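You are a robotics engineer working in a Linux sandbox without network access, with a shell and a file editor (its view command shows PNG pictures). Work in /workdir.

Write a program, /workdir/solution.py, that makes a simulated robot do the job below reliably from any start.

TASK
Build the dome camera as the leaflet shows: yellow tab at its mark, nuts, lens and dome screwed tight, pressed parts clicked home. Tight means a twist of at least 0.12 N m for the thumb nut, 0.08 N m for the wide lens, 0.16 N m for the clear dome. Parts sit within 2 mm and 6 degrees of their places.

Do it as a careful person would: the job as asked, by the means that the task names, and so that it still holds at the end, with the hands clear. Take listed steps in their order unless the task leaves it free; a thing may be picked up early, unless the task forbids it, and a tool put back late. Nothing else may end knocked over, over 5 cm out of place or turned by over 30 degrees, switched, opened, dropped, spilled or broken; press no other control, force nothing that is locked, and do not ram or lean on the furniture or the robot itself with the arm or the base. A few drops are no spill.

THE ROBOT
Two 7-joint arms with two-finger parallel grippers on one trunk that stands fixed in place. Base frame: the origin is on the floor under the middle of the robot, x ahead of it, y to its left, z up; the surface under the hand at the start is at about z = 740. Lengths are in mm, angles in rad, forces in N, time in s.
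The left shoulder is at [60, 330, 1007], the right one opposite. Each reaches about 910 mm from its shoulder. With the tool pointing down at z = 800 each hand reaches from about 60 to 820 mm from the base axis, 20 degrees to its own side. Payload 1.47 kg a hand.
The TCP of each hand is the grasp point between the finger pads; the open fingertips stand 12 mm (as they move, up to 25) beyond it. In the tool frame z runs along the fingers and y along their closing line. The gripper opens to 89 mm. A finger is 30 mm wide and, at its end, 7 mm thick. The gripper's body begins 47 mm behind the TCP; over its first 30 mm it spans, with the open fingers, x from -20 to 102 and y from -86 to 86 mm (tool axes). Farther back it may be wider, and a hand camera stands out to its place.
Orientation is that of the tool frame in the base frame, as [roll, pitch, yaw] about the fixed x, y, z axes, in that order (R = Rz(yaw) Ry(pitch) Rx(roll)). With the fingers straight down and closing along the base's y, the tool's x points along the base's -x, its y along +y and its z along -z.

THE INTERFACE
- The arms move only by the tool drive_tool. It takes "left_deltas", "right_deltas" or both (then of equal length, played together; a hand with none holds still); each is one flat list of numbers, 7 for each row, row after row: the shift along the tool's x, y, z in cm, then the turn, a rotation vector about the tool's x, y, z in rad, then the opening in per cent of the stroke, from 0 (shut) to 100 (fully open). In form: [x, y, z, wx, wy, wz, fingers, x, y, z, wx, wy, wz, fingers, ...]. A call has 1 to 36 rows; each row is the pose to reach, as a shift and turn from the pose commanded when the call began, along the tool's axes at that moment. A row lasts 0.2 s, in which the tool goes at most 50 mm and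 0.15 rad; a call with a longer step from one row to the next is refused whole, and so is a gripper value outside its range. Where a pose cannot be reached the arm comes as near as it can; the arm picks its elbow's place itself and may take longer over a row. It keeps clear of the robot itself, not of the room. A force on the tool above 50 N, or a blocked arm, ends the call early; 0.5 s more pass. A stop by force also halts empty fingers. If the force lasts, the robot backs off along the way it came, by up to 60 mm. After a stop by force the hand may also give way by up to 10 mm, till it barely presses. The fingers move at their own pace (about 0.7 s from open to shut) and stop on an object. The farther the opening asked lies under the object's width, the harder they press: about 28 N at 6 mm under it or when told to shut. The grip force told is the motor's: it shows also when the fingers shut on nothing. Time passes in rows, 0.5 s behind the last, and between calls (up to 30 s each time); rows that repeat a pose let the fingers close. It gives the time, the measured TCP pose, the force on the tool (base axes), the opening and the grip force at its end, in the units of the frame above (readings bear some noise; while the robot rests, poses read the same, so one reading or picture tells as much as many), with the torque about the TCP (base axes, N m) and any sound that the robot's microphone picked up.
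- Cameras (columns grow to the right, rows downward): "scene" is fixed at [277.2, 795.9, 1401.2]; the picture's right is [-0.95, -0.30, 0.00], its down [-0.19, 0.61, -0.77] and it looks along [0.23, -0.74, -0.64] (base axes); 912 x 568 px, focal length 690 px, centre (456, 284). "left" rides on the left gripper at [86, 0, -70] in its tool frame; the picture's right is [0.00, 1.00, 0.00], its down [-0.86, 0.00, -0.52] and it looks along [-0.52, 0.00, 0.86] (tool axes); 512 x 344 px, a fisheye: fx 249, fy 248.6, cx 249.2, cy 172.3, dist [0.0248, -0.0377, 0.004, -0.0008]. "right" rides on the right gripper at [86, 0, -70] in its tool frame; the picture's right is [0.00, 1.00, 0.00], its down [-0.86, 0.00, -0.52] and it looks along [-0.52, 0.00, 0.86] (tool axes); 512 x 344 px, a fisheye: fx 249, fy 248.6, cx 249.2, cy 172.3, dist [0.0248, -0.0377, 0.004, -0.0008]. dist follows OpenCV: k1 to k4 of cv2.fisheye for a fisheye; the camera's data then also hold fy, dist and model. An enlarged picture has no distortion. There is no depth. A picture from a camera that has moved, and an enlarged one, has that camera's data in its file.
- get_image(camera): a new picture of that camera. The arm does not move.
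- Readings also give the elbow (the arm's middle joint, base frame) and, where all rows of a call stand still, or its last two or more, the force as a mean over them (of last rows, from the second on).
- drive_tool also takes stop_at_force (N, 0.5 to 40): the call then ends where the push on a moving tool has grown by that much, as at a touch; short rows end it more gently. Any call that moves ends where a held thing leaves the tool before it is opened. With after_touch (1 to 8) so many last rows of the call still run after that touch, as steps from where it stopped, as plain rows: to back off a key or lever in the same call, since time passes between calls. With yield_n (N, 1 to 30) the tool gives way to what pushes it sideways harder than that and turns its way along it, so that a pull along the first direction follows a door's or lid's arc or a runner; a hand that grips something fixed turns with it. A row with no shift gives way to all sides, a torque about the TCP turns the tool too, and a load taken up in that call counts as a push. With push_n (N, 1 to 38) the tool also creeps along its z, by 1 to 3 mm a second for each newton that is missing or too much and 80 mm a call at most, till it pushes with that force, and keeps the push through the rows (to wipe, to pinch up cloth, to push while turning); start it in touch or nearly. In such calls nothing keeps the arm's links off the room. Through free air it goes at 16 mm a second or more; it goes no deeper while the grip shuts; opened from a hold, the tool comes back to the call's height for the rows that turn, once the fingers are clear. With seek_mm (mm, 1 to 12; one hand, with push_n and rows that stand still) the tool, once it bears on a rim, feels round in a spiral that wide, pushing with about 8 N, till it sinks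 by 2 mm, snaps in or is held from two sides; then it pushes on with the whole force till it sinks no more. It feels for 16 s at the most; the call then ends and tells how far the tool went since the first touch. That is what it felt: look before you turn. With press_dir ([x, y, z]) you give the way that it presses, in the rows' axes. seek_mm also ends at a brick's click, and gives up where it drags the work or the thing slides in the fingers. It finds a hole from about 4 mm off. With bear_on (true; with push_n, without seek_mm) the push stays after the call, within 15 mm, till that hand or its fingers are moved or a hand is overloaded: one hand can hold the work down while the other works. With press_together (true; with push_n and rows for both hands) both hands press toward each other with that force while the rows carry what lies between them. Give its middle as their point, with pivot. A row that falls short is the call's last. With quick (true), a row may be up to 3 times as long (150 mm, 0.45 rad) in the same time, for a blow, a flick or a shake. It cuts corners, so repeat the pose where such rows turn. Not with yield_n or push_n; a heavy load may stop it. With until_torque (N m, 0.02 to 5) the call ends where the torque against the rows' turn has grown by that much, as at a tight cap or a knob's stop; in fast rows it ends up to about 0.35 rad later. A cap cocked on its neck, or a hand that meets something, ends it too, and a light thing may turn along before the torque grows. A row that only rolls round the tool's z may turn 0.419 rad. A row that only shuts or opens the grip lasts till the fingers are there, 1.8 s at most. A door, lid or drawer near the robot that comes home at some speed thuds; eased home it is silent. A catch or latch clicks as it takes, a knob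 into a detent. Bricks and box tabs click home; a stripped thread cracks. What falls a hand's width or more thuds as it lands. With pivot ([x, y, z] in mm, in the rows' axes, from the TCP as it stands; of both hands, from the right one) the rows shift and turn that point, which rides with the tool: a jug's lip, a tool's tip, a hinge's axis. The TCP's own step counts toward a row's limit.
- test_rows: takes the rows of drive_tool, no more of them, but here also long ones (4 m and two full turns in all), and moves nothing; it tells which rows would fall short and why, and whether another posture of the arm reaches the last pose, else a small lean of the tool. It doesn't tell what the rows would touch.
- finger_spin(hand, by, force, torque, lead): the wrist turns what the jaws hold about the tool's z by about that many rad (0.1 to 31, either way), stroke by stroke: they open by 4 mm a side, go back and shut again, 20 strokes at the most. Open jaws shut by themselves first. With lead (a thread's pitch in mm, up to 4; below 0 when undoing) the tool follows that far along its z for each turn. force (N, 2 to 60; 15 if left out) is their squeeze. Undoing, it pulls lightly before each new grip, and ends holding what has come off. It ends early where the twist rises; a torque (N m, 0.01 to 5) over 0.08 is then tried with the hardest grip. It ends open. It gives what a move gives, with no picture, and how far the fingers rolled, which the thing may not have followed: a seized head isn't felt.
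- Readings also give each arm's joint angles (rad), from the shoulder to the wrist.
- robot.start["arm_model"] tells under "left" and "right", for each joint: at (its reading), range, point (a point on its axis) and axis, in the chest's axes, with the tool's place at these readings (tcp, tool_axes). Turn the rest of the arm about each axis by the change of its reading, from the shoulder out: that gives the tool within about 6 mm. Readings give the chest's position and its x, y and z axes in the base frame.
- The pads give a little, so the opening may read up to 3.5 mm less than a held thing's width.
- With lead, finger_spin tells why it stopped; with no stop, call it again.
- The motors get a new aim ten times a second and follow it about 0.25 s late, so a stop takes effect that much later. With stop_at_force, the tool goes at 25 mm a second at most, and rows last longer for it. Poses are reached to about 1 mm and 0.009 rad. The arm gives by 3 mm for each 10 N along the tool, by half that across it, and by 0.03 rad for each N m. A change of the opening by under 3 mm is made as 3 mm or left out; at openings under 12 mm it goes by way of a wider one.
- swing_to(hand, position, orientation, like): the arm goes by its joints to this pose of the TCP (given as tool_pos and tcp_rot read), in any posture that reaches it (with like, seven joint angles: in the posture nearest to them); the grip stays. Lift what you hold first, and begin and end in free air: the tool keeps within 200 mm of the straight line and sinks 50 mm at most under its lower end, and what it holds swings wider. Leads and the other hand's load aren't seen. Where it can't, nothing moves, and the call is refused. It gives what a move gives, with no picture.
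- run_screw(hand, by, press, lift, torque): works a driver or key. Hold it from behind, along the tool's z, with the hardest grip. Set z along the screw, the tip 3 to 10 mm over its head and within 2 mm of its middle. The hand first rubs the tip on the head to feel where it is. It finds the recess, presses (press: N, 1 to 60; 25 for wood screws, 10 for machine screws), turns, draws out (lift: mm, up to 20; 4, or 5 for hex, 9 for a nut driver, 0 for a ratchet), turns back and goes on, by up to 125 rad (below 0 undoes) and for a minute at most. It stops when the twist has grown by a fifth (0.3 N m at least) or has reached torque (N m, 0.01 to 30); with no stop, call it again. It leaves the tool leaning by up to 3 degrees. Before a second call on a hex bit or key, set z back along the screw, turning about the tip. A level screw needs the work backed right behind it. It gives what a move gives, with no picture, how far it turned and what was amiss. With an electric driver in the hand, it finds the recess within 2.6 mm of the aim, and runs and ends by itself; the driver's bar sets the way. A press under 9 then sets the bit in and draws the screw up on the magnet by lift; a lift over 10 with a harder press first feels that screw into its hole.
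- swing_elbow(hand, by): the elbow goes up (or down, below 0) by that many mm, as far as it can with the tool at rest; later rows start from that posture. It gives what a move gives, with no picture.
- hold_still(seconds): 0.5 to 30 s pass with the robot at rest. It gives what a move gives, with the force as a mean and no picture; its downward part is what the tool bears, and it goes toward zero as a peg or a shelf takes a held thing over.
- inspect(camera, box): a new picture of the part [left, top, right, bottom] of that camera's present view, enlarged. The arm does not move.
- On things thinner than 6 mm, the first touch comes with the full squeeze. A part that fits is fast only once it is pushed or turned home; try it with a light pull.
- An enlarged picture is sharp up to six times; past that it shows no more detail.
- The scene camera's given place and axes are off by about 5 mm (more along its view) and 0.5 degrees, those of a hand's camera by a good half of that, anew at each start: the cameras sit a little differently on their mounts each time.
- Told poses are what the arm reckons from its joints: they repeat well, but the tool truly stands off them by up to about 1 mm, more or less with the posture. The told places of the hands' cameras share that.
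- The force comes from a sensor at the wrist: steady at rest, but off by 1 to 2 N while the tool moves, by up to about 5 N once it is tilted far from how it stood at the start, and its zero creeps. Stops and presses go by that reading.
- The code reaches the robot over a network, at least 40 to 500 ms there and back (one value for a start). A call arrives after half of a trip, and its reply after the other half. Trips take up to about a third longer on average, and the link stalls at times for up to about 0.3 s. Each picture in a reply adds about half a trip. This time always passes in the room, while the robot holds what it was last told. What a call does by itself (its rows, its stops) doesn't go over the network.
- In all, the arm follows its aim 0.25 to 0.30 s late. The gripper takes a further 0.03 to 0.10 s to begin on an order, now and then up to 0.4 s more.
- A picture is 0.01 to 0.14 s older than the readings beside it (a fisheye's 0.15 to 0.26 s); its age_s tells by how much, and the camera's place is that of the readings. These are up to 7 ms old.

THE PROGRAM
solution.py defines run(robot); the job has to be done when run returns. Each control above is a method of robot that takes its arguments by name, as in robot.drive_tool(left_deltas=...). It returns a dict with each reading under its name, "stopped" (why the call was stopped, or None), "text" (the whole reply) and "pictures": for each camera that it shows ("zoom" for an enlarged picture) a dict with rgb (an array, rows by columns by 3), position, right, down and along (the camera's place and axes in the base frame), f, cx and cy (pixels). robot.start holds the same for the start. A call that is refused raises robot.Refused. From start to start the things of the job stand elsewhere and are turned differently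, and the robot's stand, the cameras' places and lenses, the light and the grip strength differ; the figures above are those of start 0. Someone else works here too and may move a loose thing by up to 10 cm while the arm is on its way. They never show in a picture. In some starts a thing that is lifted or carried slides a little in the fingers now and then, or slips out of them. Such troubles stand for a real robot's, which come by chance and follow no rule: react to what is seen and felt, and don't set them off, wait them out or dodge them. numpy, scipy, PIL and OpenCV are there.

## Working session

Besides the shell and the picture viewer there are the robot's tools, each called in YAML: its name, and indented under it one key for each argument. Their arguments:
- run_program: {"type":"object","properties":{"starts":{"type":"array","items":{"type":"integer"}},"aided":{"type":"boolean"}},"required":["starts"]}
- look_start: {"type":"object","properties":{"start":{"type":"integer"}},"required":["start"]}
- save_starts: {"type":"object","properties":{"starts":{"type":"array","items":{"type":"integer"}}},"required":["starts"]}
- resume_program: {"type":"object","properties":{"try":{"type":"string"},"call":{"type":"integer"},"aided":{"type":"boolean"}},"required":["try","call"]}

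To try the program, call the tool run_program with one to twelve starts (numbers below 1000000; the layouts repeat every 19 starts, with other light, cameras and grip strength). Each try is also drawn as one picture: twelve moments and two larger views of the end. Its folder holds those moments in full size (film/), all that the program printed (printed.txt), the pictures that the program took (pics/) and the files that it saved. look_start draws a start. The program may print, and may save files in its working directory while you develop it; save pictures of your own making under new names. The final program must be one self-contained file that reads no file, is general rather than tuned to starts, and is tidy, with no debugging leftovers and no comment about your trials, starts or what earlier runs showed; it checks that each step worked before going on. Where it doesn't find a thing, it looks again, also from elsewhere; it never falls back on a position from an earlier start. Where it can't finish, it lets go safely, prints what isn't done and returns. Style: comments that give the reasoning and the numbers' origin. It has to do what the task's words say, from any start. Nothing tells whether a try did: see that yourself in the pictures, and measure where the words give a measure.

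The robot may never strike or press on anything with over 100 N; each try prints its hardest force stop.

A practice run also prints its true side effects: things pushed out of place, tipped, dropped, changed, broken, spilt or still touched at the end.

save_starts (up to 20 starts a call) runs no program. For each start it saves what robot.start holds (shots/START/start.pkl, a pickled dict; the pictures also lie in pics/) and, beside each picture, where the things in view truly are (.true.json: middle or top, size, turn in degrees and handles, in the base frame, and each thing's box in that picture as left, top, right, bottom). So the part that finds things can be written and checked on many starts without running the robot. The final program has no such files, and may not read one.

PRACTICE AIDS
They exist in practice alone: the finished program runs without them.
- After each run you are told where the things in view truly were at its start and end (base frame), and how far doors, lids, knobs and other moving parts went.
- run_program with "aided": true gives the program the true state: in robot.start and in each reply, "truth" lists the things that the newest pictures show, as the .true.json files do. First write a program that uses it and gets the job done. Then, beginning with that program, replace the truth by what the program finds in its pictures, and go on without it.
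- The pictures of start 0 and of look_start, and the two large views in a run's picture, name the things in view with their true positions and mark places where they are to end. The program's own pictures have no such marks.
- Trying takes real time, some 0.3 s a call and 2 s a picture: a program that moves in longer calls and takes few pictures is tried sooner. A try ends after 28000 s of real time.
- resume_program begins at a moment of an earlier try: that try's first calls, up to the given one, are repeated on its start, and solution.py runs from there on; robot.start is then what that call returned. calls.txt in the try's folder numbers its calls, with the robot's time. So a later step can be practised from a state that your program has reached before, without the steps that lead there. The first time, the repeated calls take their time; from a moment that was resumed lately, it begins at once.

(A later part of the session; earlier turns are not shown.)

```bash
cd /workdir && cat src/c_shapes.py src/d_hand.py
```

```text
# ----------------------------------------------------------------------------------------------
# The kit. Sizes in mm, measured in enlarged pictures of the parts; z counts from a part's foot.
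# ----------------------------------------------------------------------------------------------
class Paint(namedtuple("Paint", "tint spread")):
    """A colour as the logarithms of red over green, of blue over green and of the brightness."""

    def likeness(self, tints):
        return 1 / (1 + (((tints - np.float32(self.tint)) / np.float32(self.spread)) ** 2).sum(-1) ** 2)


# Read from pictures of the bench. The table's and the trays' paints take in their shadows too.
RED = Paint((0.59, -0.06, 4.92), (0.22, 0.2, 1.2))
BLUE = Paint((-0.28, 0.2, 4.68), (0.14, 0.13, 0.9))
WHITE = Paint((-0.02, 0.02, 5.35), (0.16, 0.16, 0.55))
CREAM = Paint((0.02, -0.08, 5.35), (0.16, 0.12, 0.35))
GREY = Paint((0.0, 0.04, 4.7), (0.22, 0.14, 0.45))
SLATE = Paint((-0.01, 0.03, 4.3), (0.2, 0.14, 0.35))
BLACK = Paint((0.05, 0.03, 3.85), (0.4, 0.18, 0.6))
CLEAR = Paint((0.08, 0.02, 4.95), (0.25, 0.13, 0.4))
GOLD = Paint((0.21, -0.8, 4.9), (0.2, 0.42, 0.7))
ORANGE = Paint((0.57, -0.5, 4.85), (0.25, 0.25, 0.6))
GREEN = Paint((-0.26, -0.16, 4.5), (0.24, 0.2, 0.8))
ROYAL = Paint((-0.32, 0.48, 4.8), (0.25, 0.2, 0.6))
GROUND = (RED, BLUE)


def rectangle(x, y, half_x, half_y):
    return [(x - half_x, y - half_y), (x + half_x, y - half_y), (x + half_x, y + half_y), (x - half_x, y + half_y)]


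def circle(x, y, z, radius, count=16):
    return np.array([(x, y, z) + radius * level(a) for a in np.arange(count) * math.tau / count])


def patch(x, y, z, half_x, half_y):
    return np.array([(x + half_x * u, y + half_y * v, z) for u in (-1, -0.5, 0, 0.5, 1) for v in (-1, 0, 1)])


class Kind:
    """A kind of part in one of its postures, with what tells it from the others.

    body: (radius, top) or (radius, top, x, y) drums that take in the whole part.
    zones: (inner radius, outer radius, z, paints) of rings on its upper side.
    marks: (points, paint) of patches that show which way it is turned.
    part: the same part in the posture in which it is built in, if this is another one.
    """

    def __init__(self, name, shape, body, zones, marks=(), count=1, part=None):
        self.name, self.shape, self.zones, self.marks, self.count = name, shape, zones, marks, count
        self.body = [(*drum, 0, 0)[:4] for drum in body]
        self.radius = max(radius + math.hypot(x, y) for radius, _, x, y in self.body)
        self.height = max(drum[1] for drum in self.body)
        self.part = part or self

    def drums(self, pose, margin=0.0):
        return [Drum(pose * Pose((x, y, 0)), radius + margin, -margin, top + margin) for radius, top, x, y in self.body]


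NEAR, FAR = (-80, 80), (110, 250)
STUDS = [(0.0, 37.5), (-29.55, -23.1), (29.55, -23.1)]
STUD_TOP = 24.5
WHITE_SOCKET, ORANGE_SOCKET, SLOT = (-31.2, 16.9), (31.2, 16.9), (0, -35.3)

BASE = Kind(
    "base",
    Shape([Rim(55.46, 3.3, NEAR, -1), Rim(51.8, 9.85, (130, 230), -1), Rim(50.22, 9.7, (125, 235), 1),
           *polygon([(0, -46.3), (-6.1, -35.8), (6.1, -35.8)], 3.5),
           *[Rim(1.57, STUD_TOP, at=s) for s in STUDS], *[Flanks(2.4, 16, 23, at=s) for s in STUDS]]),
    [(56, 4), (52, 10), *[(2.4, STUD_TOP, *s) for s in STUDS]],
    [(0, 30, 3.5, [WHITE]), (30, 55, 3.5, [WHITE, GREY])], [(circle(0, -39.3, 3.5, 2), ORANGE)])
SLEEVE = Kind(
    "spacer sleeve", Shape([Rim(6.41, 10.35), Rim(2.84, 9.7, FAR, 1), Rim(6.58, -0.1, (-60, 60))]),
    [(6.5, 10.5)], [(3.8, 5.4, 10.4, [CREAM]), (0, 1.6, 9, [GREY, SLATE, BLACK, *GROUND])], count=3)
BOARD = Kind(
    "board",
    Shape([Rim(47.37, 1.72), *[Rim(3.07, 1.93, at=s) for s in STUDS], Rim(15.85, 29.57, FAR), Rim(13.17, 25.8, FAR, -1),
           Rim(8.35, 6.97, FAR, -1, WHITE_SOCKET), Rim(9.17, 6.95, FAR, 0, ORANGE_SOCKET)], [(0, 0, 16.5, 1.6, 25)]),
    [(47.5, 2), (16, 29.6), (8.4, 7, *WHITE_SOCKET), (9.2, 7, *ORANGE_SOCKET), *[(6, 7, x, SLOT[1]) for x in (-8, 0, 8)]],
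    [(24, 45, 1.7, [GREEN]), (0, 11, 26, [WHITE])],
    [(circle(*ORANGE_SOCKET, 7, 8.4), ORANGE), (circle(*WHITE_SOCKET, 7, 7.4), WHITE)])
NUT = Kind(
    "thumb nut", Shape([Rim(2.9, 11.2, sign=1), Rim(7.5, 10.85, FAR), Rim(7.8, 3.0, (-60, 60))]),
    [(7.6, 12)], [(4, 6.8, 11.5, [GOLD])], count=3)
# The card is built in on its edge, with its label to -y. It comes lying flat, with that edge to +y.
CARD = Kind(
    "radio card",
    Shape([*polygon(rectangle(0, 0.1, 10.85, 2.9), 13.8),
           *[Line((-6, -3.3, z), (6, -3.3, z), (0, 0, out), -1) for z, out in ((6.1, -1), (11.9, 1))],
           *[Line((-8, 3 * s, 0.3), (8, 3 * s, 0.3), (0, s, 0)) for s in (-1, 1)]],
          [(x, 0, 3.2, 0, 13.6) for x in (-7.5, -3.75, 0, 3.75, 7.5)]),
    [(4.5, 14, x, 0) for x in (-7.5, 0, 7.5)], [(0, 2.5, 13.8, [ROYAL])],
    [(patch(0, 0, 13.8, 9, 1.2), ROYAL), (patch(0, 0, 0, 6, 1.5)[:, [0, 2, 1]] + (0, -3.3, 9), WHITE)])
FLAT_CARD = Kind(
    "radio card",
    Shape([*polygon(rectangle(0, -2.04, 7.87, 2.91), 6.6, -1), *polygon(rectangle(0, -0.1, 10.85, 6.78), 6.1),
           *polygon(rectangle(0, 0, 10.85, 6.97), 0.3)], [(-4, 0, 6.6, 0, 6), (4, 0, 6.6, 0, 6)]),
    [(8.5, 6.6, x, 0) for x in (-4.4, 4.4)], [(0, 8, 6.5, [WHITE, ROYAL])],
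    [(patch(0, -2, 6.6, 6, 1.5), WHITE), (patch(0, 4, 6.3, 8, 1.2), ROYAL)], part=CARD)
CAPSULE = Kind(
    "drying capsule",
    Shape([Rim(6.82, 12.6, FAR), Rim(6.83, 12.45, NEAR, -1), Rim(7.2, 0.25, (-60, 60)), Flanks(6.9, 3, 11)]),
    [(7, 13)], [(0, 6, 12.6, [ORANGE])])
MICROPHONE = Kind(
    "microphone", Shape([Rim(4.53, 13.43, sign=1), Rim(5.39, 13.26, FAR), Rim(5.94, 0.26, (-60, 60))]),
    [(5.9, 13.5)], [(0, 2.2, 13.4, [SLATE]), (2.2, 3.4, 13.4, [SLATE]), (4.6, 5.6, 13.4, [WHITE, GREY])])
MODULE = Kind(
    "night module",
    Shape([Rim(12.55, 0, (-50, 50)), Rim(12.47, 7.96, NEAR, 1), Rim(5.36, 19.93, at=(0, 5)),
           *[Line((7 * s, -3, 18.8), (7 * s, 3, 18.8), (s, 0, 0)) for s in (-1, 1)],
           *polygon([(-11.0, -0.4), (-13.3, -0.4), (-11.4, -6.9), (-9.6, -5.8)], 7.5, -1)],
          [(0, -3, 7, 9, 18.5), (0, 3, 7, 9, 18.5)]),
    [(12.5, 8), (7, 19, 0, -3), (7, 20, 0, 3.5)], [(0, 10, 9, [BLACK, SLATE])],
    [(np.array([11.9 * level(a) + 7.5 * UP for a in np.radians([187, 191, 196, 201, 205])]), GOLD)])
IR_RING = Kind(
    "infrared ring",
    Shape([Rim(22.36, 1.38, (-110, 110)), Rim(16.53, 0.95, NEAR, 1), Rim(16.94, 7.92, NEAR), Rim(11.4, 14.77, NEAR),
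           Rim(12.72, 13.73, FAR)], [(0, 0, 13, 0, 13)]),
    [(22.4, 3), (17, 8), (13, 15)], [(12, 15.5, 9, [BLACK, SLATE]), (18, 21.8, 1.5, [GREY, WHITE])])
LENS = Kind(
    "wide lens",
    Shape([Rim(14.8, 11.1, FAR, 1), Rim(14.98, -0.2, (-60, 60), 1), Rim(11.39, 12.45), Flanks(14.92, 1, 10, 1)]),
    [(15, 13)], [(0, 11, 11, [BLACK]), (11, 14, 11, [BLACK])])
SEAL = Kind(
    "light seal", Shape([Rim(18.31, 9.34), Rim(15.46, 9.17), Rim(18.4, -0.25, NEAR, 1)]),
    [(18.4, 10)], [(15.8, 18, 9.4, [GREY, SLATE]), (0, 10, 5, GROUND)])
HOUSING = Kind(
    "housing", Shape([Rim(55.54, 0, (-35, 35)), Rim(55.52, 25.48, (-120, 120)), Rim(25.13, 39.97, (-60, 60), 1)]),
    [(55.5, 26), (42, 30), (27.2, 41)], [(31, 53, 28, [WHITE]), (0, 15, 41, [BLACK, *GROUND])])
LINER = Kind(
    "dome liner", Shape([Rim(19.49, 22.36), Rim(26.22, 0.5, (-50, 50), 1), Rim(20.96, 23.0, (140, 220), 1)]),
    [(26.5, 14), (23, 24)], [(21, 24.5, 18, [BLACK, SLATE]), (0, 8, 12, [BLACK, *GROUND])])
DOME = Kind(
    "clear dome", Shape([Rim(29.59, 0, NEAR), Rim(27.38, 9.08), Rim(29.34, 9.0, FAR)]),
    [(29.6, 9), (27.5, 32), (20, 46)], [(27.6, 29.2, 8, [CLEAR]), (10, 22, 9, GROUND)])
PARTS = [SLEEVE, BOARD, NUT, CARD, CAPSULE, MICROPHONE, MODULE, IR_RING, LENS, SEAL, HOUSING, LINER, DOME]
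POSTURES = [*PARTS, FLAT_CARD]

# The work as it looks with the board on (15 mm up) and with the housing on (4 mm up).
DECK = Kind(
    "base with its board",
    Shape([Rim(55.46, 3.3, (-60, 60), -1), Rim(47.37, 16.72), Rim(15.85, 44.57, FAR),
           Rim(8.35, 21.97, FAR, -1, WHITE_SOCKET), Rim(9.17, 21.95, FAR, 0, ORANGE_SOCKET),
           *polygon(rectangle(*SLOT, 13, 5.7), 22), *polygon([(0, -46.7), (-4, -42), (4, -42)], 16.7, -1)],
          [(0, 0, 16.5, 16.6, 40)]),
    [(56, 4), (52, 10), (47.5, 17), (16, 44.6)], [(26, 45, 16.7, [GREEN]), (50, 55, 6, [WHITE, GREY])],
    [(circle(*ORANGE_SOCKET, 22, 8.4), ORANGE), (circle(*WHITE_SOCKET, 22, 7.4), WHITE)])
SHELL = Kind(
    "base with its housing",
    Shape([Rim(55.54, 4, (-35, 35)), Rim(55.52, 29.48, (-120, 120)), Rim(25.13, 43.97, (-60, 60), 1)]),
    [(55.5, 30), (42, 34), (27.2, 45)], [(31, 53, 32, [WHITE])])


# ----------------------------------------------------------------------------------------------
# A hand with its camera
# ----------------------------------------------------------------------------------------------
STROKE = 88.7
DOWN = np.diag([-1.0, 1.0, -1.0])
MOUNT = Pose((86, 0, -70), turn((-0.4256, -0.4256, 1.528)))


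class Trouble(Exception):
    """A step did not go as it has to."""


def tip_depth(gap):
    """How far the fingertips stand beyond the TCP: they swing on links 55 mm long."""
    return math.sqrt(55 ** 2 - (gap / 2 - 9) ** 2) - 29.6


def finger_edges(gap, all_of_them=True):
    """The fingers' outline in the tool frame, as the hand's own camera sees it against the table."""
    edges, tip = [], tip_depth(gap)
    for side in (-1, 1):
        def edge(a, b, out):
            ends = [(x, side * (gap / 2 + y), tip + z) for x, y, z in (a, b)]
            edges.append(Line(*ends, (0, side * out[0], out[1]), 1))

        edge((-9.5, 0, 0.06), (10.5, 0, 0.06), (-1, 0))
        edge((-14.82, 0, -6), (-14.82, 0, -31), (-1, 0))
        edge((15.55, 6.99, -4), (15.55, 6.99, -12), (1, 0))
        if all_of_them:
            edge((15.59, 3, -1.06), (15.59, 6, -1.06), (0, 1))
        if all_of_them and gap < 70:
            edge((7.45, 10.5, -9.99), (7.45, 13, -9.99), (0, 1))
            edge((7.45, 13.98, -16), (7.45, 13.98, -25), (1, 0))
    return Shape(edges)


def finger_boxes(tool, gap, margin=0.0):
    """The room that the fingers take: a plate with the pad and, from 10 mm up, a rib behind it."""
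    boxes, tip = [], tip_depth(gap)
    for side in (-1, 1):
        for half, thick, end in ((15.5, 7, tip), (8, 14, tip - 10)):
            low, high = sorted((side * (gap / 2 - margin), side * (gap / 2 + thick + margin)))
            boxes.append(Box(tool, (-half - margin, low, -47), (half + margin, high, end + margin)))
    return boxes


def tool_axes(yaw, tilt=0.0):
    """Fingers down. At yaw 0 the camera is on the robot's side; a tilt swings the tips away from it."""
    return turn(yaw * UP) @ turn((0, -tilt, 0)) @ DOWN


def yaw_of(tool):
    return wrap(heading(tool.axes[:, 1]) - math.pi / 2)


class Link:
    """Passes calls on to the robot and keeps the newest readings."""

    def __init__(self, robot):
        self.robot = robot
        self.reading = robot.start

    def call(self, name, **arguments):
        reply = getattr(self.robot, name)(**arguments)
        if "left_tool_pos" in reply:
            self.reading = reply
        return reply


class Hand:
    def __init__(self, link, side):
        self.link, self.side = link, side
        self.outward = 1 if side == "left" else -1
        self.shoulder = np.array([60.0, 330.0 * self.outward, 1007.0])
        self.optics = {key: link.reading["pictures"][side][key] for key in ("f", "fy", "cx", "cy", "dist")}
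        self.mount = MOUNT
        self.opening = STROKE

    def read(self, name):
        return np.array(self.link.reading[f"{self.side}_{name}"], float)

    @property
    def pose(self):
        return Pose(self.read("tool_pos"), Rotation.from_euler("xyz", self.read("tcp_rot")).as_matrix())

    @property
    def gap(self):
        return float(self.read("finger_gap"))

    def azimuth(self, point):
        return heading(np.asarray(point) - self.shoulder)

    @property
    def wrist(self):
        """The last joint's angle; it ends at +-3.05 rad, where the camera passes under the forearm."""
        return float(self.read("joint angles")[6])

    def wrist_at(self, tool):
        """About how the last joint would stand at another pose, as the arm swings round its shoulder."""
        here = self.pose
        spin = yaw_of(tool) - yaw_of(here) - self.azimuth(tool.at) + self.azimuth(here.at)
        return wrap(self.wrist + self.outward * spin)

    def drive(self, poses, **options):
        """Plays rows through these poses; tells why the call ended early, if it did."""
        back, rows = self.pose.inverse(), []
        for pose in poses:
            step = back * pose
            rows += [*(step.at / 10), *turn_of(step.axes), 100 * min(1.0, self.opening / STROKE)]
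        return self.link.call("drive_tool", **{f"{self.side}_deltas": [float(v) for v in rows]}, **options)["stopped"]

    def line(self, target, pace=45.0, start=None):
        """Poses along the straight way to a target, within a row's limits."""
        start = start or self.pose
        twist = turn_of(target.axes @ start.axes.T)
        count = max(1, math.ceil(max(np.linalg.norm(target.at - start.at) / pace, np.linalg.norm(twist) / 0.14)))
        return [Pose(start.at + (target.at - start.at) * s, turn(twist * s) @ start.axes)
                for s in np.arange(1, count + 1) / count]

    def go(self, target, pace=45.0, **options):
        return self.drive([*self.line(target, pace), target], **options)

    def is_at(self, target, within=2.5):
        miss = self.pose.inverse() * target
        return np.linalg.norm(miss.at) < within and np.linalg.norm(turn_of(miss.axes)) < 0.03

    def travel(self, target, height):
        """Up to a height, across (turning the way that the wrist allows) and down; tells if it got there."""
        for _ in range(6):
            start = self.pose
            way = apart(start.at, target.at)
            # The elbow finds a new place on a long way, so the wrist first keeps well off its ends.
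            room = 3.0 - min(0.8, way / 300)
            wanted = self.wrist_at(target)
            # A row's turn counts from the call's start, so a call stays under half a turn.
            swing = wrap(self.azimuth(target.at) - self.azimuth(start.at))
            whole = swing + self.outward * (wanted - self.wrist)
            spin = np.clip(swing + self.outward * (np.clip(wanted, -room, room) - self.wrist), -2.9, 2.9)
            last = abs(spin - whole) < 1e-6
            if not last and way < 3 and abs(spin) < 0.02:
                return False
            lean = turn_of(start.axes.T @ turn(-whole * UP) @ target.axes)
            first, second = (np.array([*p.at[:2], max(height, p.at[2])]) for p in (start, target))
            count = math.ceil(max(np.linalg.norm(second - first) / 45, (abs(spin) + np.linalg.norm(lean)) / 0.14, 1))
            across = [Pose(first + s * (second - first), turn(s * spin * UP) @ start.axes @ turn(s * lean))
                      for s in np.arange(count + 1) / count]
            poses = [*self.line(across[0], 35), *across[1:], across[-1]]
            if last:
                poses += [*self.line(target, 35, across[-1]), target]
            stopped = self.drive(poses[:36])
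            if stopped:
                raise Trouble(f"the {self.side} hand was stopped on its way: {stopped}")
            if self.is_at(target):
                return True
            if last and np.linalg.norm(self.pose.at - start.at) < 1 and abs(wrap(yaw_of(self.pose) - yaw_of(start))) < 0.02:
                return False
        return False

    def set_gap(self, opening):
        self.opening = opening
        self.drive([self.pose])

    def pixel(self, points):
        """Where points lie in the camera's whole (fisheye) picture."""
        q = (self.pose * self.mount).inner(points)
        off = np.arctan2(np.linalg.norm(q[..., :2], axis=-1, keepdims=True), q[..., 2:])
        off = off * np.polyval([*self.optics["dist"][::-1], 1], off ** 2)
        return unit(q[..., :2]) * off * (self.optics["f"], self.optics["fy"]) + (self.optics["cx"], self.optics["cy"])

    def picture(self, box):
        return self.link.call("inspect", camera=self.side, box=[int(v) for v in box])["pictures"]["zoom"]

    def view(self, box):
        picture = self.picture(box)
        # The picture tells the hand's axes to one more digit than the readings do.
        axes = np.column_stack([picture[key] for key in ("right", "down", "along")]) @ MOUNT.axes.T
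        tool = Pose(self.pose.at, Rotation.from_matrix(axes).as_matrix())
        view = View(picture, tool * self.mount, finger_boxes(tool, self.gap, 1.0))
        view.tool = tool
        return view

    def look(self, point, radius):
        """An enlarged picture of what lies within `radius` of a point."""
        middle = self.pixel(point)
        half = np.clip(self.optics["f"] * math.atan2(radius, np.linalg.norm((self.pose * self.mount).at - point)), 42, 171)
        middle = np.clip(middle, half, np.array([512, 344]) - half)
        return self.view([*(middle - half), *(middle + half)])

    def calibrate(self):
        """Finds how the camera truly sits (some mm off its told place) from the hand's own fingers."""
        views = []
        for gap, half in ((STROKE, 135), (60, 100), (30, 65)):
            self.opening = gap
            self.drive([self.pose] * 5)
            box = (249 - half, min(230 - half, 344 - 2 * half), 249 + half, min(230 + half, 344))
            views.append((View(self.picture(box), MOUNT), self.gap))
        self.mount, support = mount_from_fingers(views)
        return support


def mount_from_fingers(views):
    slack = (4, 4, 4, 0.004, 0.004, 0.004)
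    fit = settle([(view, finger_edges(gap, False)) for view, gap in views], Pose(), slack, (5, 4, 2.5, 1.5))
    fit = settle([(view, finger_edges(gap)) for view, gap in views], fit.pose, slack, (1.2, 0.8, 0.5), Pose())
    return fit.pose.inverse() * MOUNT, fit.support
```

```bash
cd /workdir && cat src/e_find.py && cat t17.py && cat lib.py && cat mk.sh
```

```text
# ----------------------------------------------------------------------------------------------
# Finding the trays, the leaflet and the parts
# ----------------------------------------------------------------------------------------------
TABLE, TRAY_FLOOR, TRAY_RIM, TRAY_WALL = 740.0, 748.0, 757.0, 10.0
LEAFLET_LEAN = math.radians(27)
Thing = namedtuple("Thing", "kind pose score")


def tints_of(rgb):
    """A picture's colours as paints. The table and the trays show the local light, which is taken out."""
    logs = np.log(cv2.GaussianBlur(rgb, (0, 0), 0.7).astype(np.float32) + 12)
    tints = np.stack([logs[..., 0] - logs[..., 1], logs[..., 2] - logs[..., 1], logs.mean(-1)], -1)
    small = tints[::4, ::4]
    red = (small[..., 0] > 0.35) & (abs(small[..., 1]) < 0.25)
    blue = (small[..., 0] < -0.12) & (small[..., 1] > 0.08)
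    weight = (red | blue).astype(np.float32)[..., None]
    light = (small - np.where(red[..., None], RED.tint, BLUE.tint)).astype(np.float32) * weight
    light = cv2.GaussianBlur(light, (0, 0), 12) / (cv2.GaussianBlur(weight, (0, 0), 12)[..., None] + 1e-3)
    return tints - cv2.resize(light, tints.shape[1::-1])


def plane(x_range, y_range, z, pace=1.0):
    x, y = np.meshgrid(np.arange(*x_range, pace), np.arange(*y_range, pace), indexing="ij")
    return np.stack([x, y, np.full_like(x, z)], -1)


def ring_kernel(inner, outer):
    half = math.ceil(outer)
    radius = np.hypot(*np.mgrid[-half:half + 1, -half:half + 1])
    kernel = np.clip(np.minimum(radius - inner if inner else 1, outer - radius) + 0.5, 0, 1)
    return (kernel / kernel.sum()).astype(np.float32)


class Palette:
    """Tells how much places in a picture look like given paints."""

    def __init__(self, view):
        self.view, self.tints, self.maps = view.behind([]), tints_of(view.rgb), {}

    def likeness(self, points, paints):
        for paint in paints:
            if paint not in self.maps:
                self.maps[paint] = paint.likeness(self.tints)
        pixels = np.atleast_2d(self.view.project(points))
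        pixels = pixels.reshape(len(pixels), -1, 2).astype(np.float32)
        found = [cv2.remap(self.maps[paint], pixels, None, cv2.INTER_LINEAR) for paint in paints]
        return np.max(found, 0).reshape(np.shape(points)[:-1])

    def turned(self, kind, pose):
        """The part turned to where its marks show best, and how well they do."""
        poses = [Pose.upright(pose.at, yaw) for yaw in np.radians(np.arange(0, 360, 2))]
        merit = np.mean([self.likeness(np.array([p.outer(points) for p in poses]), [paint]).mean(1)
                         for points, paint in kind.marks], 0)
        best = np.argmax(np.roll(merit, 2) + merit + np.roll(merit, -2))
        return poses[best], merit[best]

    def clear_around(self, kind, pose):
        """The share of bare ground in a band just outside the part's outline."""
        span = kind.radius + kind.height + 5
        cells = plane((-span, span), (-span, span), 0, span / 30).reshape(-1, 3) + pose.at
        inner, outer = (np.any([d.hides(self.view.eye, cells) for d in kind.drums(pose, m)], 0) for m in (1.2, 3.5))
        band = cells[outer & ~inner & self.view.sees(cells)]
        return self.likeness(band, GROUND).mean() if len(band) else 0.0

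    def spots(self, kinds):
        """Places, between the table's and a tray's height, where a kind's rings of colour show."""
        middle = self.view.on_level(np.array(self.view.rgb.shape[1::-1]) / 2, TABLE)
        cells = plane((-200, 200), (-200, 200), (TABLE + TRAY_FLOOR) / 2) + (*middle[:2], 0)
        seen = self.view.sees(cells).astype(np.float32)

        def share(inner, outer, z, paints):
            kernel = ring_kernel(inner, outer)
            shown = seen * self.view.holds(self.view.project(cells + z * UP))
            found, whole = (cv2.filter2D(a, -1, kernel, borderType=cv2.BORDER_CONSTANT)
                            for a in (shown * self.likeness(cells + z * UP, paints), shown))
            return np.maximum(found, 0) / np.maximum(whole, 0.8)

        for kind in kinds:
            # Seen at a slant, the part's flank reaches out by up to a third of its height.
            edge = kind.radius + 0.3 * kind.height + 1
            colours = np.prod([share(*zone) for zone in kind.zones], 0) ** (1 / len(kind.zones))
            score = colours * share(edge, edge + 3, kind.height / 2, GROUND)
            for _ in range(kind.count + 2):
                row, column = np.unravel_index(score.argmax(), score.shape)
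                if score[row, column] < 0.33:
                    break
                yield kind, cells[row, column], colours[row, column]
                cv2.circle(score, (int(column), int(row)), int(1.8 * kind.radius), 0, -1)

    def things(self, kinds, floor):
        """Candidates for these kinds, scored by their colours, their size and their outline."""
        view = self.view
        for kind, spot, score in self.spots(kinds):
            top = kind.zones[0][2] * UP
            pose = Pose(view.on_level(view.project(spot + top), floor(spot) + top[2]) - top)
            if kind.marks:
                pose, merit = self.turned(kind, pose)
                score *= min(1.0, 0.4 + merit)
            pose = slide_onto(view, kind.shape, pose, 1.5 + 0.15 * kind.radius)
            fit = settle([(view, kind.shape)], pose, (3, 3, 0.3, 1e-3, 1e-3, 0.1 if kind.marks else 1e-3), (1.5, 0.8))
            yield Thing(kind, fit.pose, score * self.clear_around(kind, fit.pose) * math.sqrt(fit.support))


def choose(candidates, counts):
    """The best candidates that do not overlap, up to so many of each part. True ones score 0.3 to 0.95."""
    chosen = []
    for thing in sorted(candidates, key=lambda t: -t.score):
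        part = thing.kind.part
        if (thing.score > 0.25 and sum(t.kind.part is part for t in chosen) < counts[part]
                and all(apart(t.pose.at, thing.pose.at) > t.kind.radius + thing.kind.radius - 6 for t in chosen)):
            chosen.append(thing)
    return chosen


class Ground:
    """Where a set of pictures shows the bare trays and the bare table."""

    def __init__(self, views):
        self.views, self.masks = views, []
        for view in views:
            tints = tints_of(view.rgb)
            self.masks.append({paint: (paint.likeness(tints) > 0.5).astype(np.uint8) for paint in GROUND})

    def shows(self, cells, paint):
        found = np.zeros(cells.shape[:2], bool)
        for view, masks in zip(self.views, self.masks):
            found |= cv2.remap(masks[paint], view.project(cells).astype(np.float32), None, cv2.INTER_NEAREST) > 0
        return found

    @staticmethod
    def patches(mask, cells, least_area, width):
        """The points of each large patch in a mask, less its holes and all that is narrower than `width`."""
        pace = np.linalg.norm(cells[1, 0] - cells[0, 0])
        mask = mask.astype(np.uint8)
        cv2.drawContours(mask, cv2.findContours(mask, cv2.RETR_EXTERNAL, cv2.CHAIN_APPROX_SIMPLE)[0], -1, 1, -1)
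        mask = cv2.morphologyEx(mask, cv2.MORPH_OPEN, np.ones((int(width / pace) | 1,) * 2, np.uint8))
        count, labels = cv2.connectedComponents(mask)
        return [cells[labels == i] for i in range(1, count) if (labels == i).sum() * pace ** 2 > least_area]

    def trays(self):
        """A tray is red in some picture, and none shows the table through its rim or its foot."""
        cells = plane((200, 900), (-700, 700), TRAY_RIM, 2.0)
        mask = self.shows(cells, RED) & ~self.shows(cells, BLUE) & ~self.shows(cells - (TRAY_RIM - TABLE) * UP, BLUE)
        trays = []
        for points in self.patches(mask, cells, 150 ** 2, 60):
            middle, size, angle = cv2.minAreaRect(points[:, :2].astype(np.float32))
            half = np.array(size) / 2
            trays.append(Box(Pose.upright((*middle, 0), math.radians(angle)), (*-half, TABLE), (*half, TRAY_RIM)))
        return trays

    def leaflet(self):
        """The leaflet, as a slab that leans back from the straight front edge of a wide patch of paper."""
        cells = plane((550, 950), (-600, 600), TABLE, 2.0)
        seen = np.any([view.sees(cells) for view in self.views], 0)
        for points in self.patches(seen & ~self.shows(cells, RED) & ~self.shows(cells, BLUE), cells, 250 * 20, 16):
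            ys = np.unique(points[:, 1])
            xs = np.array([points[points[:, 1] == y, 0].min() for y in ys])
            lines = [np.polyfit(ys[[i, i + 60]], xs[[i, i + 60]], 1) for i in range(0, len(ys) - 60, 5)]
            edge = max((np.flatnonzero(np.abs(np.polyval(line, ys) - xs) < 4) for line in lines), key=len, default=[])
            if len(edge) > 100:
                slope, x = np.polyfit(ys[edge], xs[edge], 1)
                foot = Pose.upright((x, 0, TABLE), -math.atan(slope)) * Pose((0, 0, 0), turn((0, LEAFLET_LEAN, 0)))
                return [Box(foot, (0, ys[edge[0]] - 15, 0), (150, ys[edge[-1]] + 15, 320))]
        return []

    def table(self):
        """The outline of the table, as far as it is in the pictures."""
        cells = plane((150, 950), (-750, 750), TABLE, 5.0)
        patches = self.patches(self.shows(cells, RED) | self.shows(cells, BLUE), cells, 150 ** 2, 25)
        if not patches:
            raise Trouble("the table is not to be seen")
        return cv2.convexHull(np.concatenate(patches)[:, :2].astype(np.float32))


def tray_walls(tray):
    for axis in (0, 1):
        for end in (tray.low[axis], tray.high[axis] - TRAY_WALL):
            low, high = list(tray.low), list(tray.high)
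            low[axis], high[axis] = end, end + TRAY_WALL
            yield Box(tray.pose, low, high)


from lib import *
import time,sys
D=survey_data(); R={}
NAME={'camera base':'base','round board':'board'}
for s,(V,T) in D.items():
    t0=time.time(); P=[Palette(v) for v in V]
    trays=find_trays(P); leaf=find_leaflet(P); tab=find_table(P); t1=time.time()
    def floor(p): return TRAY_FLOOR if any(t.distance(np.r_[p[:2],750])<-5 for t in trays) else TABLE
    C=[t for p in P for t in p.things(KINDS,floor)]
    ch=choose(C,{k:k.count for k in KINDS})
    err=[]
    for t in T:
        n=NAME.get(t['name'],t['name']); c=[x for x in ch if x.kind.name==n]
        b=min(c,key=lambda x:apart(x.pose.at,t['centre'])) if c else None
        e=apart(b.pose.at,t['centre']) if b else 999
        ey=abs(math.degrees(wrap(b.pose.yaw-math.radians(t['yaw'])))) if b and b.kind.marks else 0
        if e>2.5 or ey>6 or abs(b.pose.at[2]-t['foot_top_z'][0])>2: err.append((n,round(e,1),round(ey)))
    print(s,len(C),len(ch),'%.1f %.1fs'%(t1-t0,time.time()-t1),[np.array(t.high[:2])*2 for t in trays],[(l.pose.at[0].round(),round(math.degrees(l.pose.yaw)),l.low[1],l.high[1]) for l in leaf],tab[:,0,0].min(),err)
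    R[s]=(C,ch)
for k in KINDS:
    good=sorted(round(float(x.score),2) for C,ch in R.values() for x in ch if x.kind is k)
    bad=[];riv=[]
    for s,(C,ch) in R.items():
        for x in C:
            if x.kind is k and not any(y.kind is k and apart(x.pose.at,y.pose.at)<k.radius for y in ch):
                o=[y for y in ch if apart(x.pose.at,y.pose.at)<k.radius+y.kind.radius-6]
                bad.append((round(float(x.score),2),s,o[0].kind.name[-6:]+' %.2f'%o[0].score if o else x.pose.at[:2].round().tolist()))
    print('%-15s'%k.name,good[:3],np.median(good),sorted(bad,key=lambda b:-b[0])[:3])
import glob, pickle, json
for _f in sorted(glob.glob('/workdir/src/[a-y]*.py')): exec(compile(open(_f).read(),_f,'exec'))
import tools as T
from tools import show, grid
from PIL import Image
def asview(p): return View(p,Pose(p['position'],T.axes(p)))
def draw(view,items,s=1.0,gamma=0.65):
    im=cv2.resize((255*(view.rgb/255.)**gamma).astype(np.uint8),None,fx=s,fy=s,interpolation=cv2.INTER_CUBIC)
    cols=[(255,255,0),(0,255,255),(255,0,255),(0,255,0),(255,128,0),(255,255,255)]
    for it in items:
        m=outline(view,*it)
        for u,g in zip((m.pixels+0.5)*s-0.5,m.groups):
            cv2.circle(im,(int(u[0]*16),int(u[1]*16)),12,cols[g%6],-1,cv2.LINE_AA,4)
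    return im
def resid(view,shape,pose,w=0.8):
    m=outline(view,shape,pose); sc=view.px_per_mm(pose.at)
    o,s=trace(view,m,w*sc)
    return ' '.join('%5.2f/%.2f'%(np.median(o[k])/sc,1.48*np.median(abs(o[k]-np.median(o[k])))/sc) if (k:=(m.groups==g)&(s>1.5)).sum()>3 else '     -    ' for g in range(len(shape.edges)))
def loadviews(run):
    out=[]
    for d in pickle.load(open(glob.glob('/workdir/runs/%s*/views.pkl'%run)[0],'rb')):
        tool=Pose(*d['tool'])
        v=View(dict(rgb=d['rgb'],f=d['f'],cx=d['c'][0],cy=d['c'][1]),Pose(*d['cam']),finger_boxes(tool,d['gap'],1.0)); v.tool=tool; v.gap=d['gap']; v.clock=d['clock']; v.tag=d.get('tag'); v.side=d['side']; out.append(v)
    return out
def aspic(v):
    A=v.camera.axes; return dict(rgb=v.rgb,f=v.f,cx=v.centre[0],cy=v.centre[1],position=v.camera.at,right=A[:,0],down=A[:,1],along=A[:,2])
np.set_printoptions(precision=2, suppress=True, linewidth=170)
def survey_data():
    out={}
    for d in sorted(glob.glob('/workdir/runs/033_*')):
        out[int(d.split('start')[1])]=(loadviews(d.split('/')[-1]),pickle.load(open(d+'/truth.pkl','rb')))
    return out
#!/bin/sh
cd /workdir
cat src/[a-y]*.py "$@" > /workdir/solution.py
python3 -m py_compile solution.py
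```

```bash
cd /workdir && cat xdev.py xexp.py
```

```text
# ---------------- development only ----------------
import pickle, glob, os, time, sys
np.set_printoptions(precision=2, suppress=True, linewidth=170)
VIEWS=[]; TAG=['']
_view0=Hand.view
def _view(self,box):
    v=_view0(self,box)
    VIEWS.append(dict(rgb=v.rgb,f=v.f,c=v.centre,cam=(v.camera.at,v.camera.axes),tool=(v.tool.at,v.tool.axes),gap=self.gap,side=self.side,tag=TAG[0],clock=self.link.reading['clock']))
    v.n=len(VIEWS)-1
    return v
Hand.view=_view
def dump(): pickle.dump(VIEWS,open('views.pkl','wb'))
def show(h,tag=''):
    r=h.link.reading
    extra=[l for l in r['text'].split('\n') if not l.startswith(('left_','right_','chest','clock','left joints','right joints'))]
    p=h.pose
    extra=" ".join(x for x in extra if not x.startswith(("stopped in","stops so far")))
    print(tag,"t",r["clock"],p.at,"yaw %.3f lean %.3f"%(heading(p.axes[:,1])-math.pi/2,p.lean),"F",h.read("ft_force"),"T",h.read("torque"),"gap",h.gap,h.read("gripper_force"),"|",(r["stopped"] or "").split("; the commanded")[0],extra)
def truth(robot,name):
    return [Pose.upright((*t['centre'][:2],t['foot_top_z'][0]),math.radians(t['yaw'])) for t in robot.start['truth'] if t['name']==name]
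class S: pass
def _plain(o):
    if isinstance(o,Pose): return ('Pose',o.at,o.axes)
    if isinstance(o,list): return [_plain(x) for x in o]
    if isinstance(o,dict): return {k:_plain(x) for k,x in o.items()}
    return o
def _rich(o):
    if isinstance(o,tuple) and len(o)==3 and isinstance(o[0],str) and o[0]=='Pose': return Pose(o[1],o[2])
    if isinstance(o,list): return [_rich(x) for x in o]
    if isinstance(o,dict): return {k:_rich(x) for k,x in o.items()}
    return o
def checkpoint(s,tag):
    r=s.link.call('hold_still',seconds=0.5)
    d=dict(hands=[{k:_plain(v) for k,v in h.__dict__.items() if k!='link'} for h in (s.L,s.R)],state=_plain({k:v for k,v in s.__dict__.items() if k not in('L','R','link')}))
    d['clock']=r['clock']; d['pos']=r['left_tool_pos']+r['right_tool_pos']
    pickle.dump(d,open('ck_%s.pkl'%tag,'wb')); print('CK',tag,'clock',r['clock'])
def begin(robot):
    s=S(); s.link=Link(robot)
    if robot.start['clock']==0:
        s.L,s.R=Hand(s.link,'left'),Hand(s.link,'right'); return s
    d=pickle.loads(CK); print('resumed',np.array(d.get('pos',0))-(robot.start['left_tool_pos']+robot.start['right_tool_pos']))
    hs=[]
    for hd in d['hands']:
        h=Hand.__new__(Hand); h.__dict__.update(_rich(hd)); h.link=s.link; hs.append(h)
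    s.L,s.R=hs; s.__dict__.update(_rich(d['state'])); return s
def run(robot):
    t=time.time()
    try: main(robot,begin(robot))
    finally: dump(); print('real %.0f'%(time.time()-t))
def at(p,z,yaw,tilt=0): return Pose((p[0],p[1],z),tool_axes(yaw,tilt))
def find(h,shape,guess,radius,reach=6,yawslack=1e-4,zs=0.7,mid=5,blinds=()):
    v=h.look(guess.at+mid*UP,radius).behind(blinds)
    p=slide_onto(v,shape,guess,reach)
    f=settle([(v,shape)],p,(5,5,zs,1e-3,1e-3,yawslack))
    print(' view',v.n,f.pose.at,'yaw %.2f'%math.degrees(f.pose.yaw),'sup %.2f'%f.support,f.count)
    return f.pose
def okyaw(h,p,yaw):
    return abs(h.wrist_at(at(p,800,yaw)))<2.8
def near_yaw(h,p,yaw,want=1.2):
    """of yaw and yaw+pi the one nearest to a wrist turn"""
    c=[y for y in (yaw,yaw+math.pi) if okyaw(h,p,y)]
    return min(c,key=lambda y:abs(h.wrist_at(at(p,800,y))-want))
def exact(h,t,tol=0.35):
    for i in range(3):
        if np.linalg.norm(h.pose.at-t.at)<tol: break
        h.drive([t.shifted((0,0,3)),t,t])
def pick(h,shape,guess,yaw,width,height,tipz,spare=10,squeeze=6,safe=850,yawslack=1e-4,radius=None,zs=0.7,off=0):
    h.opening=min(STROKE,width+spare)
    back=-level(yaw)
    h.travel(at(guess.at-back*0,guess.at[2]+height+15+tip_depth(h.opening),yaw),safe)
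    p=find(h,shape,guess,radius or width*0.6+12,mid=height/2,yawslack=yawslack,zs=zs)
    t=at(p.at+off*level(yaw),p.at[2]+tipz+tip_depth(width),yaw)
    h.go(Pose((*t.at[:2],h.pose.at[2]),t.axes)); h.drive(h.line(t,5)+[t],stop_at_force=6); exact(h,t,0.7)
    h.set_gap(width-squeeze); show(h,'gripped')
    g=h.pose.inverse()*p
    h.go(h.pose.shifted((0,0,25)),pace=10)
    v=h.look((h.pose*g).at+height/2*UP,radius or width*0.6+10)
    q=slide_onto(v,shape,v.tool*g,2)
    f=settle([(v,shape)],q,(1,1,0.4,0.02,0.02,max(yawslack/3,1e-4)),prior=v.tool*g)
    g2=v.tool.inverse()*f.pose
    print(' in hand view',v.n,g.at,g2.at,turn_of(g.axes.T@g2.axes),'sup %.2f'%f.support,f.count)
    return g2
def tool_for(h,g,place,yaw):
    A=tool_axes(yaw); return Pose(place-A@g.at,A)
def lower(h,mm,force=3,pace=1.5,**kw):
    t=h.pose.shifted((0,0,-mm)); return h.drive(h.line(t,max(pace,mm/34)),stop_at_force=force,**kw)
def foot(h,g): return (h.pose*g).at

def find_base(h,b,reach=3,**k): return find(h,BASE,b,70,reach,yawslack=0.03,zs=0.3,**k)
def find_board(h,b,reach=3,**k): return find(h,BOARD,b,62,reach,yawslack=0.03,zs=0.5,**k)
def flat(p,z): return Pose.upright((*p.at[:2],z),p.yaw)
def exact_foot(h,g,place,yaw=None,tol=0.3):
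    for i in range(3):
        d=place-foot(h,g)
        if np.linalg.norm(d[:2])<tol: break
        t=h.pose.shifted(d); h.drive([t.shifted((0,0,2)),t,t])
    print('  aim miss',place-foot(h,g))
def still(h,n,**kw): return h.drive([h.pose]*n,**kw)
DECK=Shape([Rim(47.37,1.72),Rim(15.85,29.57,FAR),Rim(8.35,6.97,FAR,-1,MIC_SOCKET),Rim(9.17,6.95,FAR,0,CAPSULE_SOCKET),
   *polygon(rectangle(0,-35.3,13,5.7),7.0),*polygon([(0,-46.7),(-4,-42),(4,-42)],1.7,-1)],[(0,0,16.5,1.6,25),*[(*p,8,1.6,19) for p in STUDS]])
def sweep(v,shape,p,span,step=0.02):
    c=[Pose(p.at,turn(a*UP)@p.axes) for a in np.arange(-span,span+1e-6,step)]
    blur=max(1.0,round(0.3*v.px_per_mm(p.at)*2)/2)
    return max(c,key=lambda q:edge_score(v,outline(v,shape,q),np.zeros((1,2)),blur)[0])
def deck(h,b,reach=4,span=0.16,shape=None,blinds=()):
    shape=shape or DECK
    v=h.look(b.at+5*UP,62).behind(blinds)
    p=slide_onto(v,shape,b,reach); p=sweep(v,shape,p,span); p=slide_onto(v,shape,p,1)
    f=settle([(v,shape)],p,(5,5,0.3,1e-3,1e-3,0.05),prior=Pose((*p.at[:2],b.at[2]),p.axes))
    print(' deck',v.n,f.pose.at,'yaw %.2f'%math.degrees(f.pose.yaw),'sup %.2f'%f.support,f.count)
    return f.pose
def spin(h,g,angle,step=0.14,dz=0,hold=1,pre=0,z0=0,**kw):
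    n=max(1,math.ceil(abs(angle)/step)); rows=[]; o=100*h.opening/STROKE
    if pre: rows+=[0,0,0,0,0,0,o]
    if z0: rows+=[0,0,z0/10,0,0,0,o]
    for i in list(range(1,n+1))+[n]*hold: rows+=[0,0,(z0+dz*i/n)/10,0,0,angle*i/n,o]
    return h.link.call('drive_tool',**{h.side+'_deltas':[float(v) for v in rows]},pivot=[float(g.at[0]),float(g.at[1]),0.0],**kw)
def twist(h,g):
    r=(h.pose.at-(h.pose*g).at)/1000
    return h.read('torque')[2]+np.cross(r,h.read('ft_force'))[2]
def tru(h,name=None,near=None):
    r=h.link.call('inspect',camera=h.side,box=[100,20,400,320])
    T=[t for t in r['truth'] if name is None or t['name']==name]
    if near is not None: T=sorted(T,key=lambda t:apart(t['centre'],near))[:1]
    return T
def brief(h,tag,g=None,ref=None):
    r=h.link.reading; extra=[l for l in r['text'].split('\n') if not l.startswith(('left_','right_','chest','clock','left joints','right joints','stopped in','stops so','truth'))]
    w=''
    if g is not None:
        p=ref.inverse()*(h.pose*g); w='%s %s'%(p.at,np.degrees(turn_of(p.axes)).round(1))
    print(tag,'t%.0f'%r['clock'],w,'F',h.read('ft_force'),'gap',h.gap,(r['stopped'] or '').split('; the comm')[0][-45:],' '.join(extra)[:150])
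def bestyaw(h,p,yaws):
    return min(yaws,key=lambda y:max(0,abs(h.wrist_at(at(p,800,y)))-2.0))
def over(s,h,g,local,yaw,shape=None,clear=35):
    """look at the deck from a pose with this yaw, then hover"""
    t=at(s.bd.at+30*level(yaw),s.bd.at[2]+clear+g.at[2]+8,yaw)
    h.travel(t,860); s.bd=deck(h,s.bd,shape=shape)
    place=s.bd.outer(local)
    t=tool_for(h,g,place,yaw); h.go(Pose((*t.at[:2],h.pose.at[2]),t.axes)); h.go(t,pace=10); exact_foot(h,g,place)
def thumb(h,top,yaw,forces,off=0,ref=None):
    h.opening=0; t=at(top+off*level(yaw),top[2]+tip_depth(0)+6,yaw); h.go(Pose((*t.at[:2],h.pose.at[2]),t.axes)); h.go(t)
    g=Pose((0,0,tip_depth(0)+0.7))
    lower(h,14,force=3,pace=1); brief(h,' touch',g,ref)
    for F in forces:
        still(h,5,push_n=F); brief(h,' press %d'%F,g,ref)
    h.go(h.pose.shifted((0,0,45)),pace=10)
def press(h,forces,g,ref,stop=True):
    """position-based press that nulls the side force"""
    total=np.zeros(3); home=-level(h.azimuth(h.pose.at))
    for F in forces:
        f=h.read('ft_force'); dz=(F-f[2])*0.42
        d=-dz*UP+0.3*dz*home+np.r_[f[:2],0]*0.2
        total+=d; h.drive([h.pose.shifted(d/2),h.pose.shifted(d),h.pose.shifted(d)]); brief(h,' press %d'%F,g,ref)
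        if stop and 'snap' in h.link.reading['text']: break
    h.drive([h.pose.shifted(-total)]*2); brief(h,' eased',g,ref)
def wristyaw(h,p,q):
    y=min(np.arange(-3.2,3.2,0.05),key=lambda y:abs(h.wrist_at(at(p,800,y))-q)); return y
def screw_test(s,h,g,w,name,goal,F,step=0.4):
    for k in range(6):
        h.set_gap(w+8); p=h.pose*g; z=h.pose.at[2]
        y=wristyaw(h,p.at,-2.0*-h.outward*-1); 
        h.travel(tool_for(h,g,p.at,y),z); print('wrist',h.wrist)
        h.opening=0; spin(h,g,0,pre=1); spin(h,g,0,z0=F*0.45,hold=2); t0=twist(h,g)
        for i in range(int(4/step)):
            r=spin(h,g,step,dz=step*0.15); tw=twist(h,g)-t0; brief(h,' turn %.3f'%tw,g,s.bd)
            if tw>0.04: step=0.1
            if tw>goal or r['stopped']: break
        h.drive([h.pose.shifted((0,0,h.read('ft_force')[2]*0.45))]*2)
        print([(t['name'],t['yaw'],t['foot_top_z']) for t in tru(h) if t['name'] in(name,'camera base')])
        if tw>goal: break
    h.set_gap(w+10); h.go(h.pose.shifted((0,0,30)),pace=10)
```

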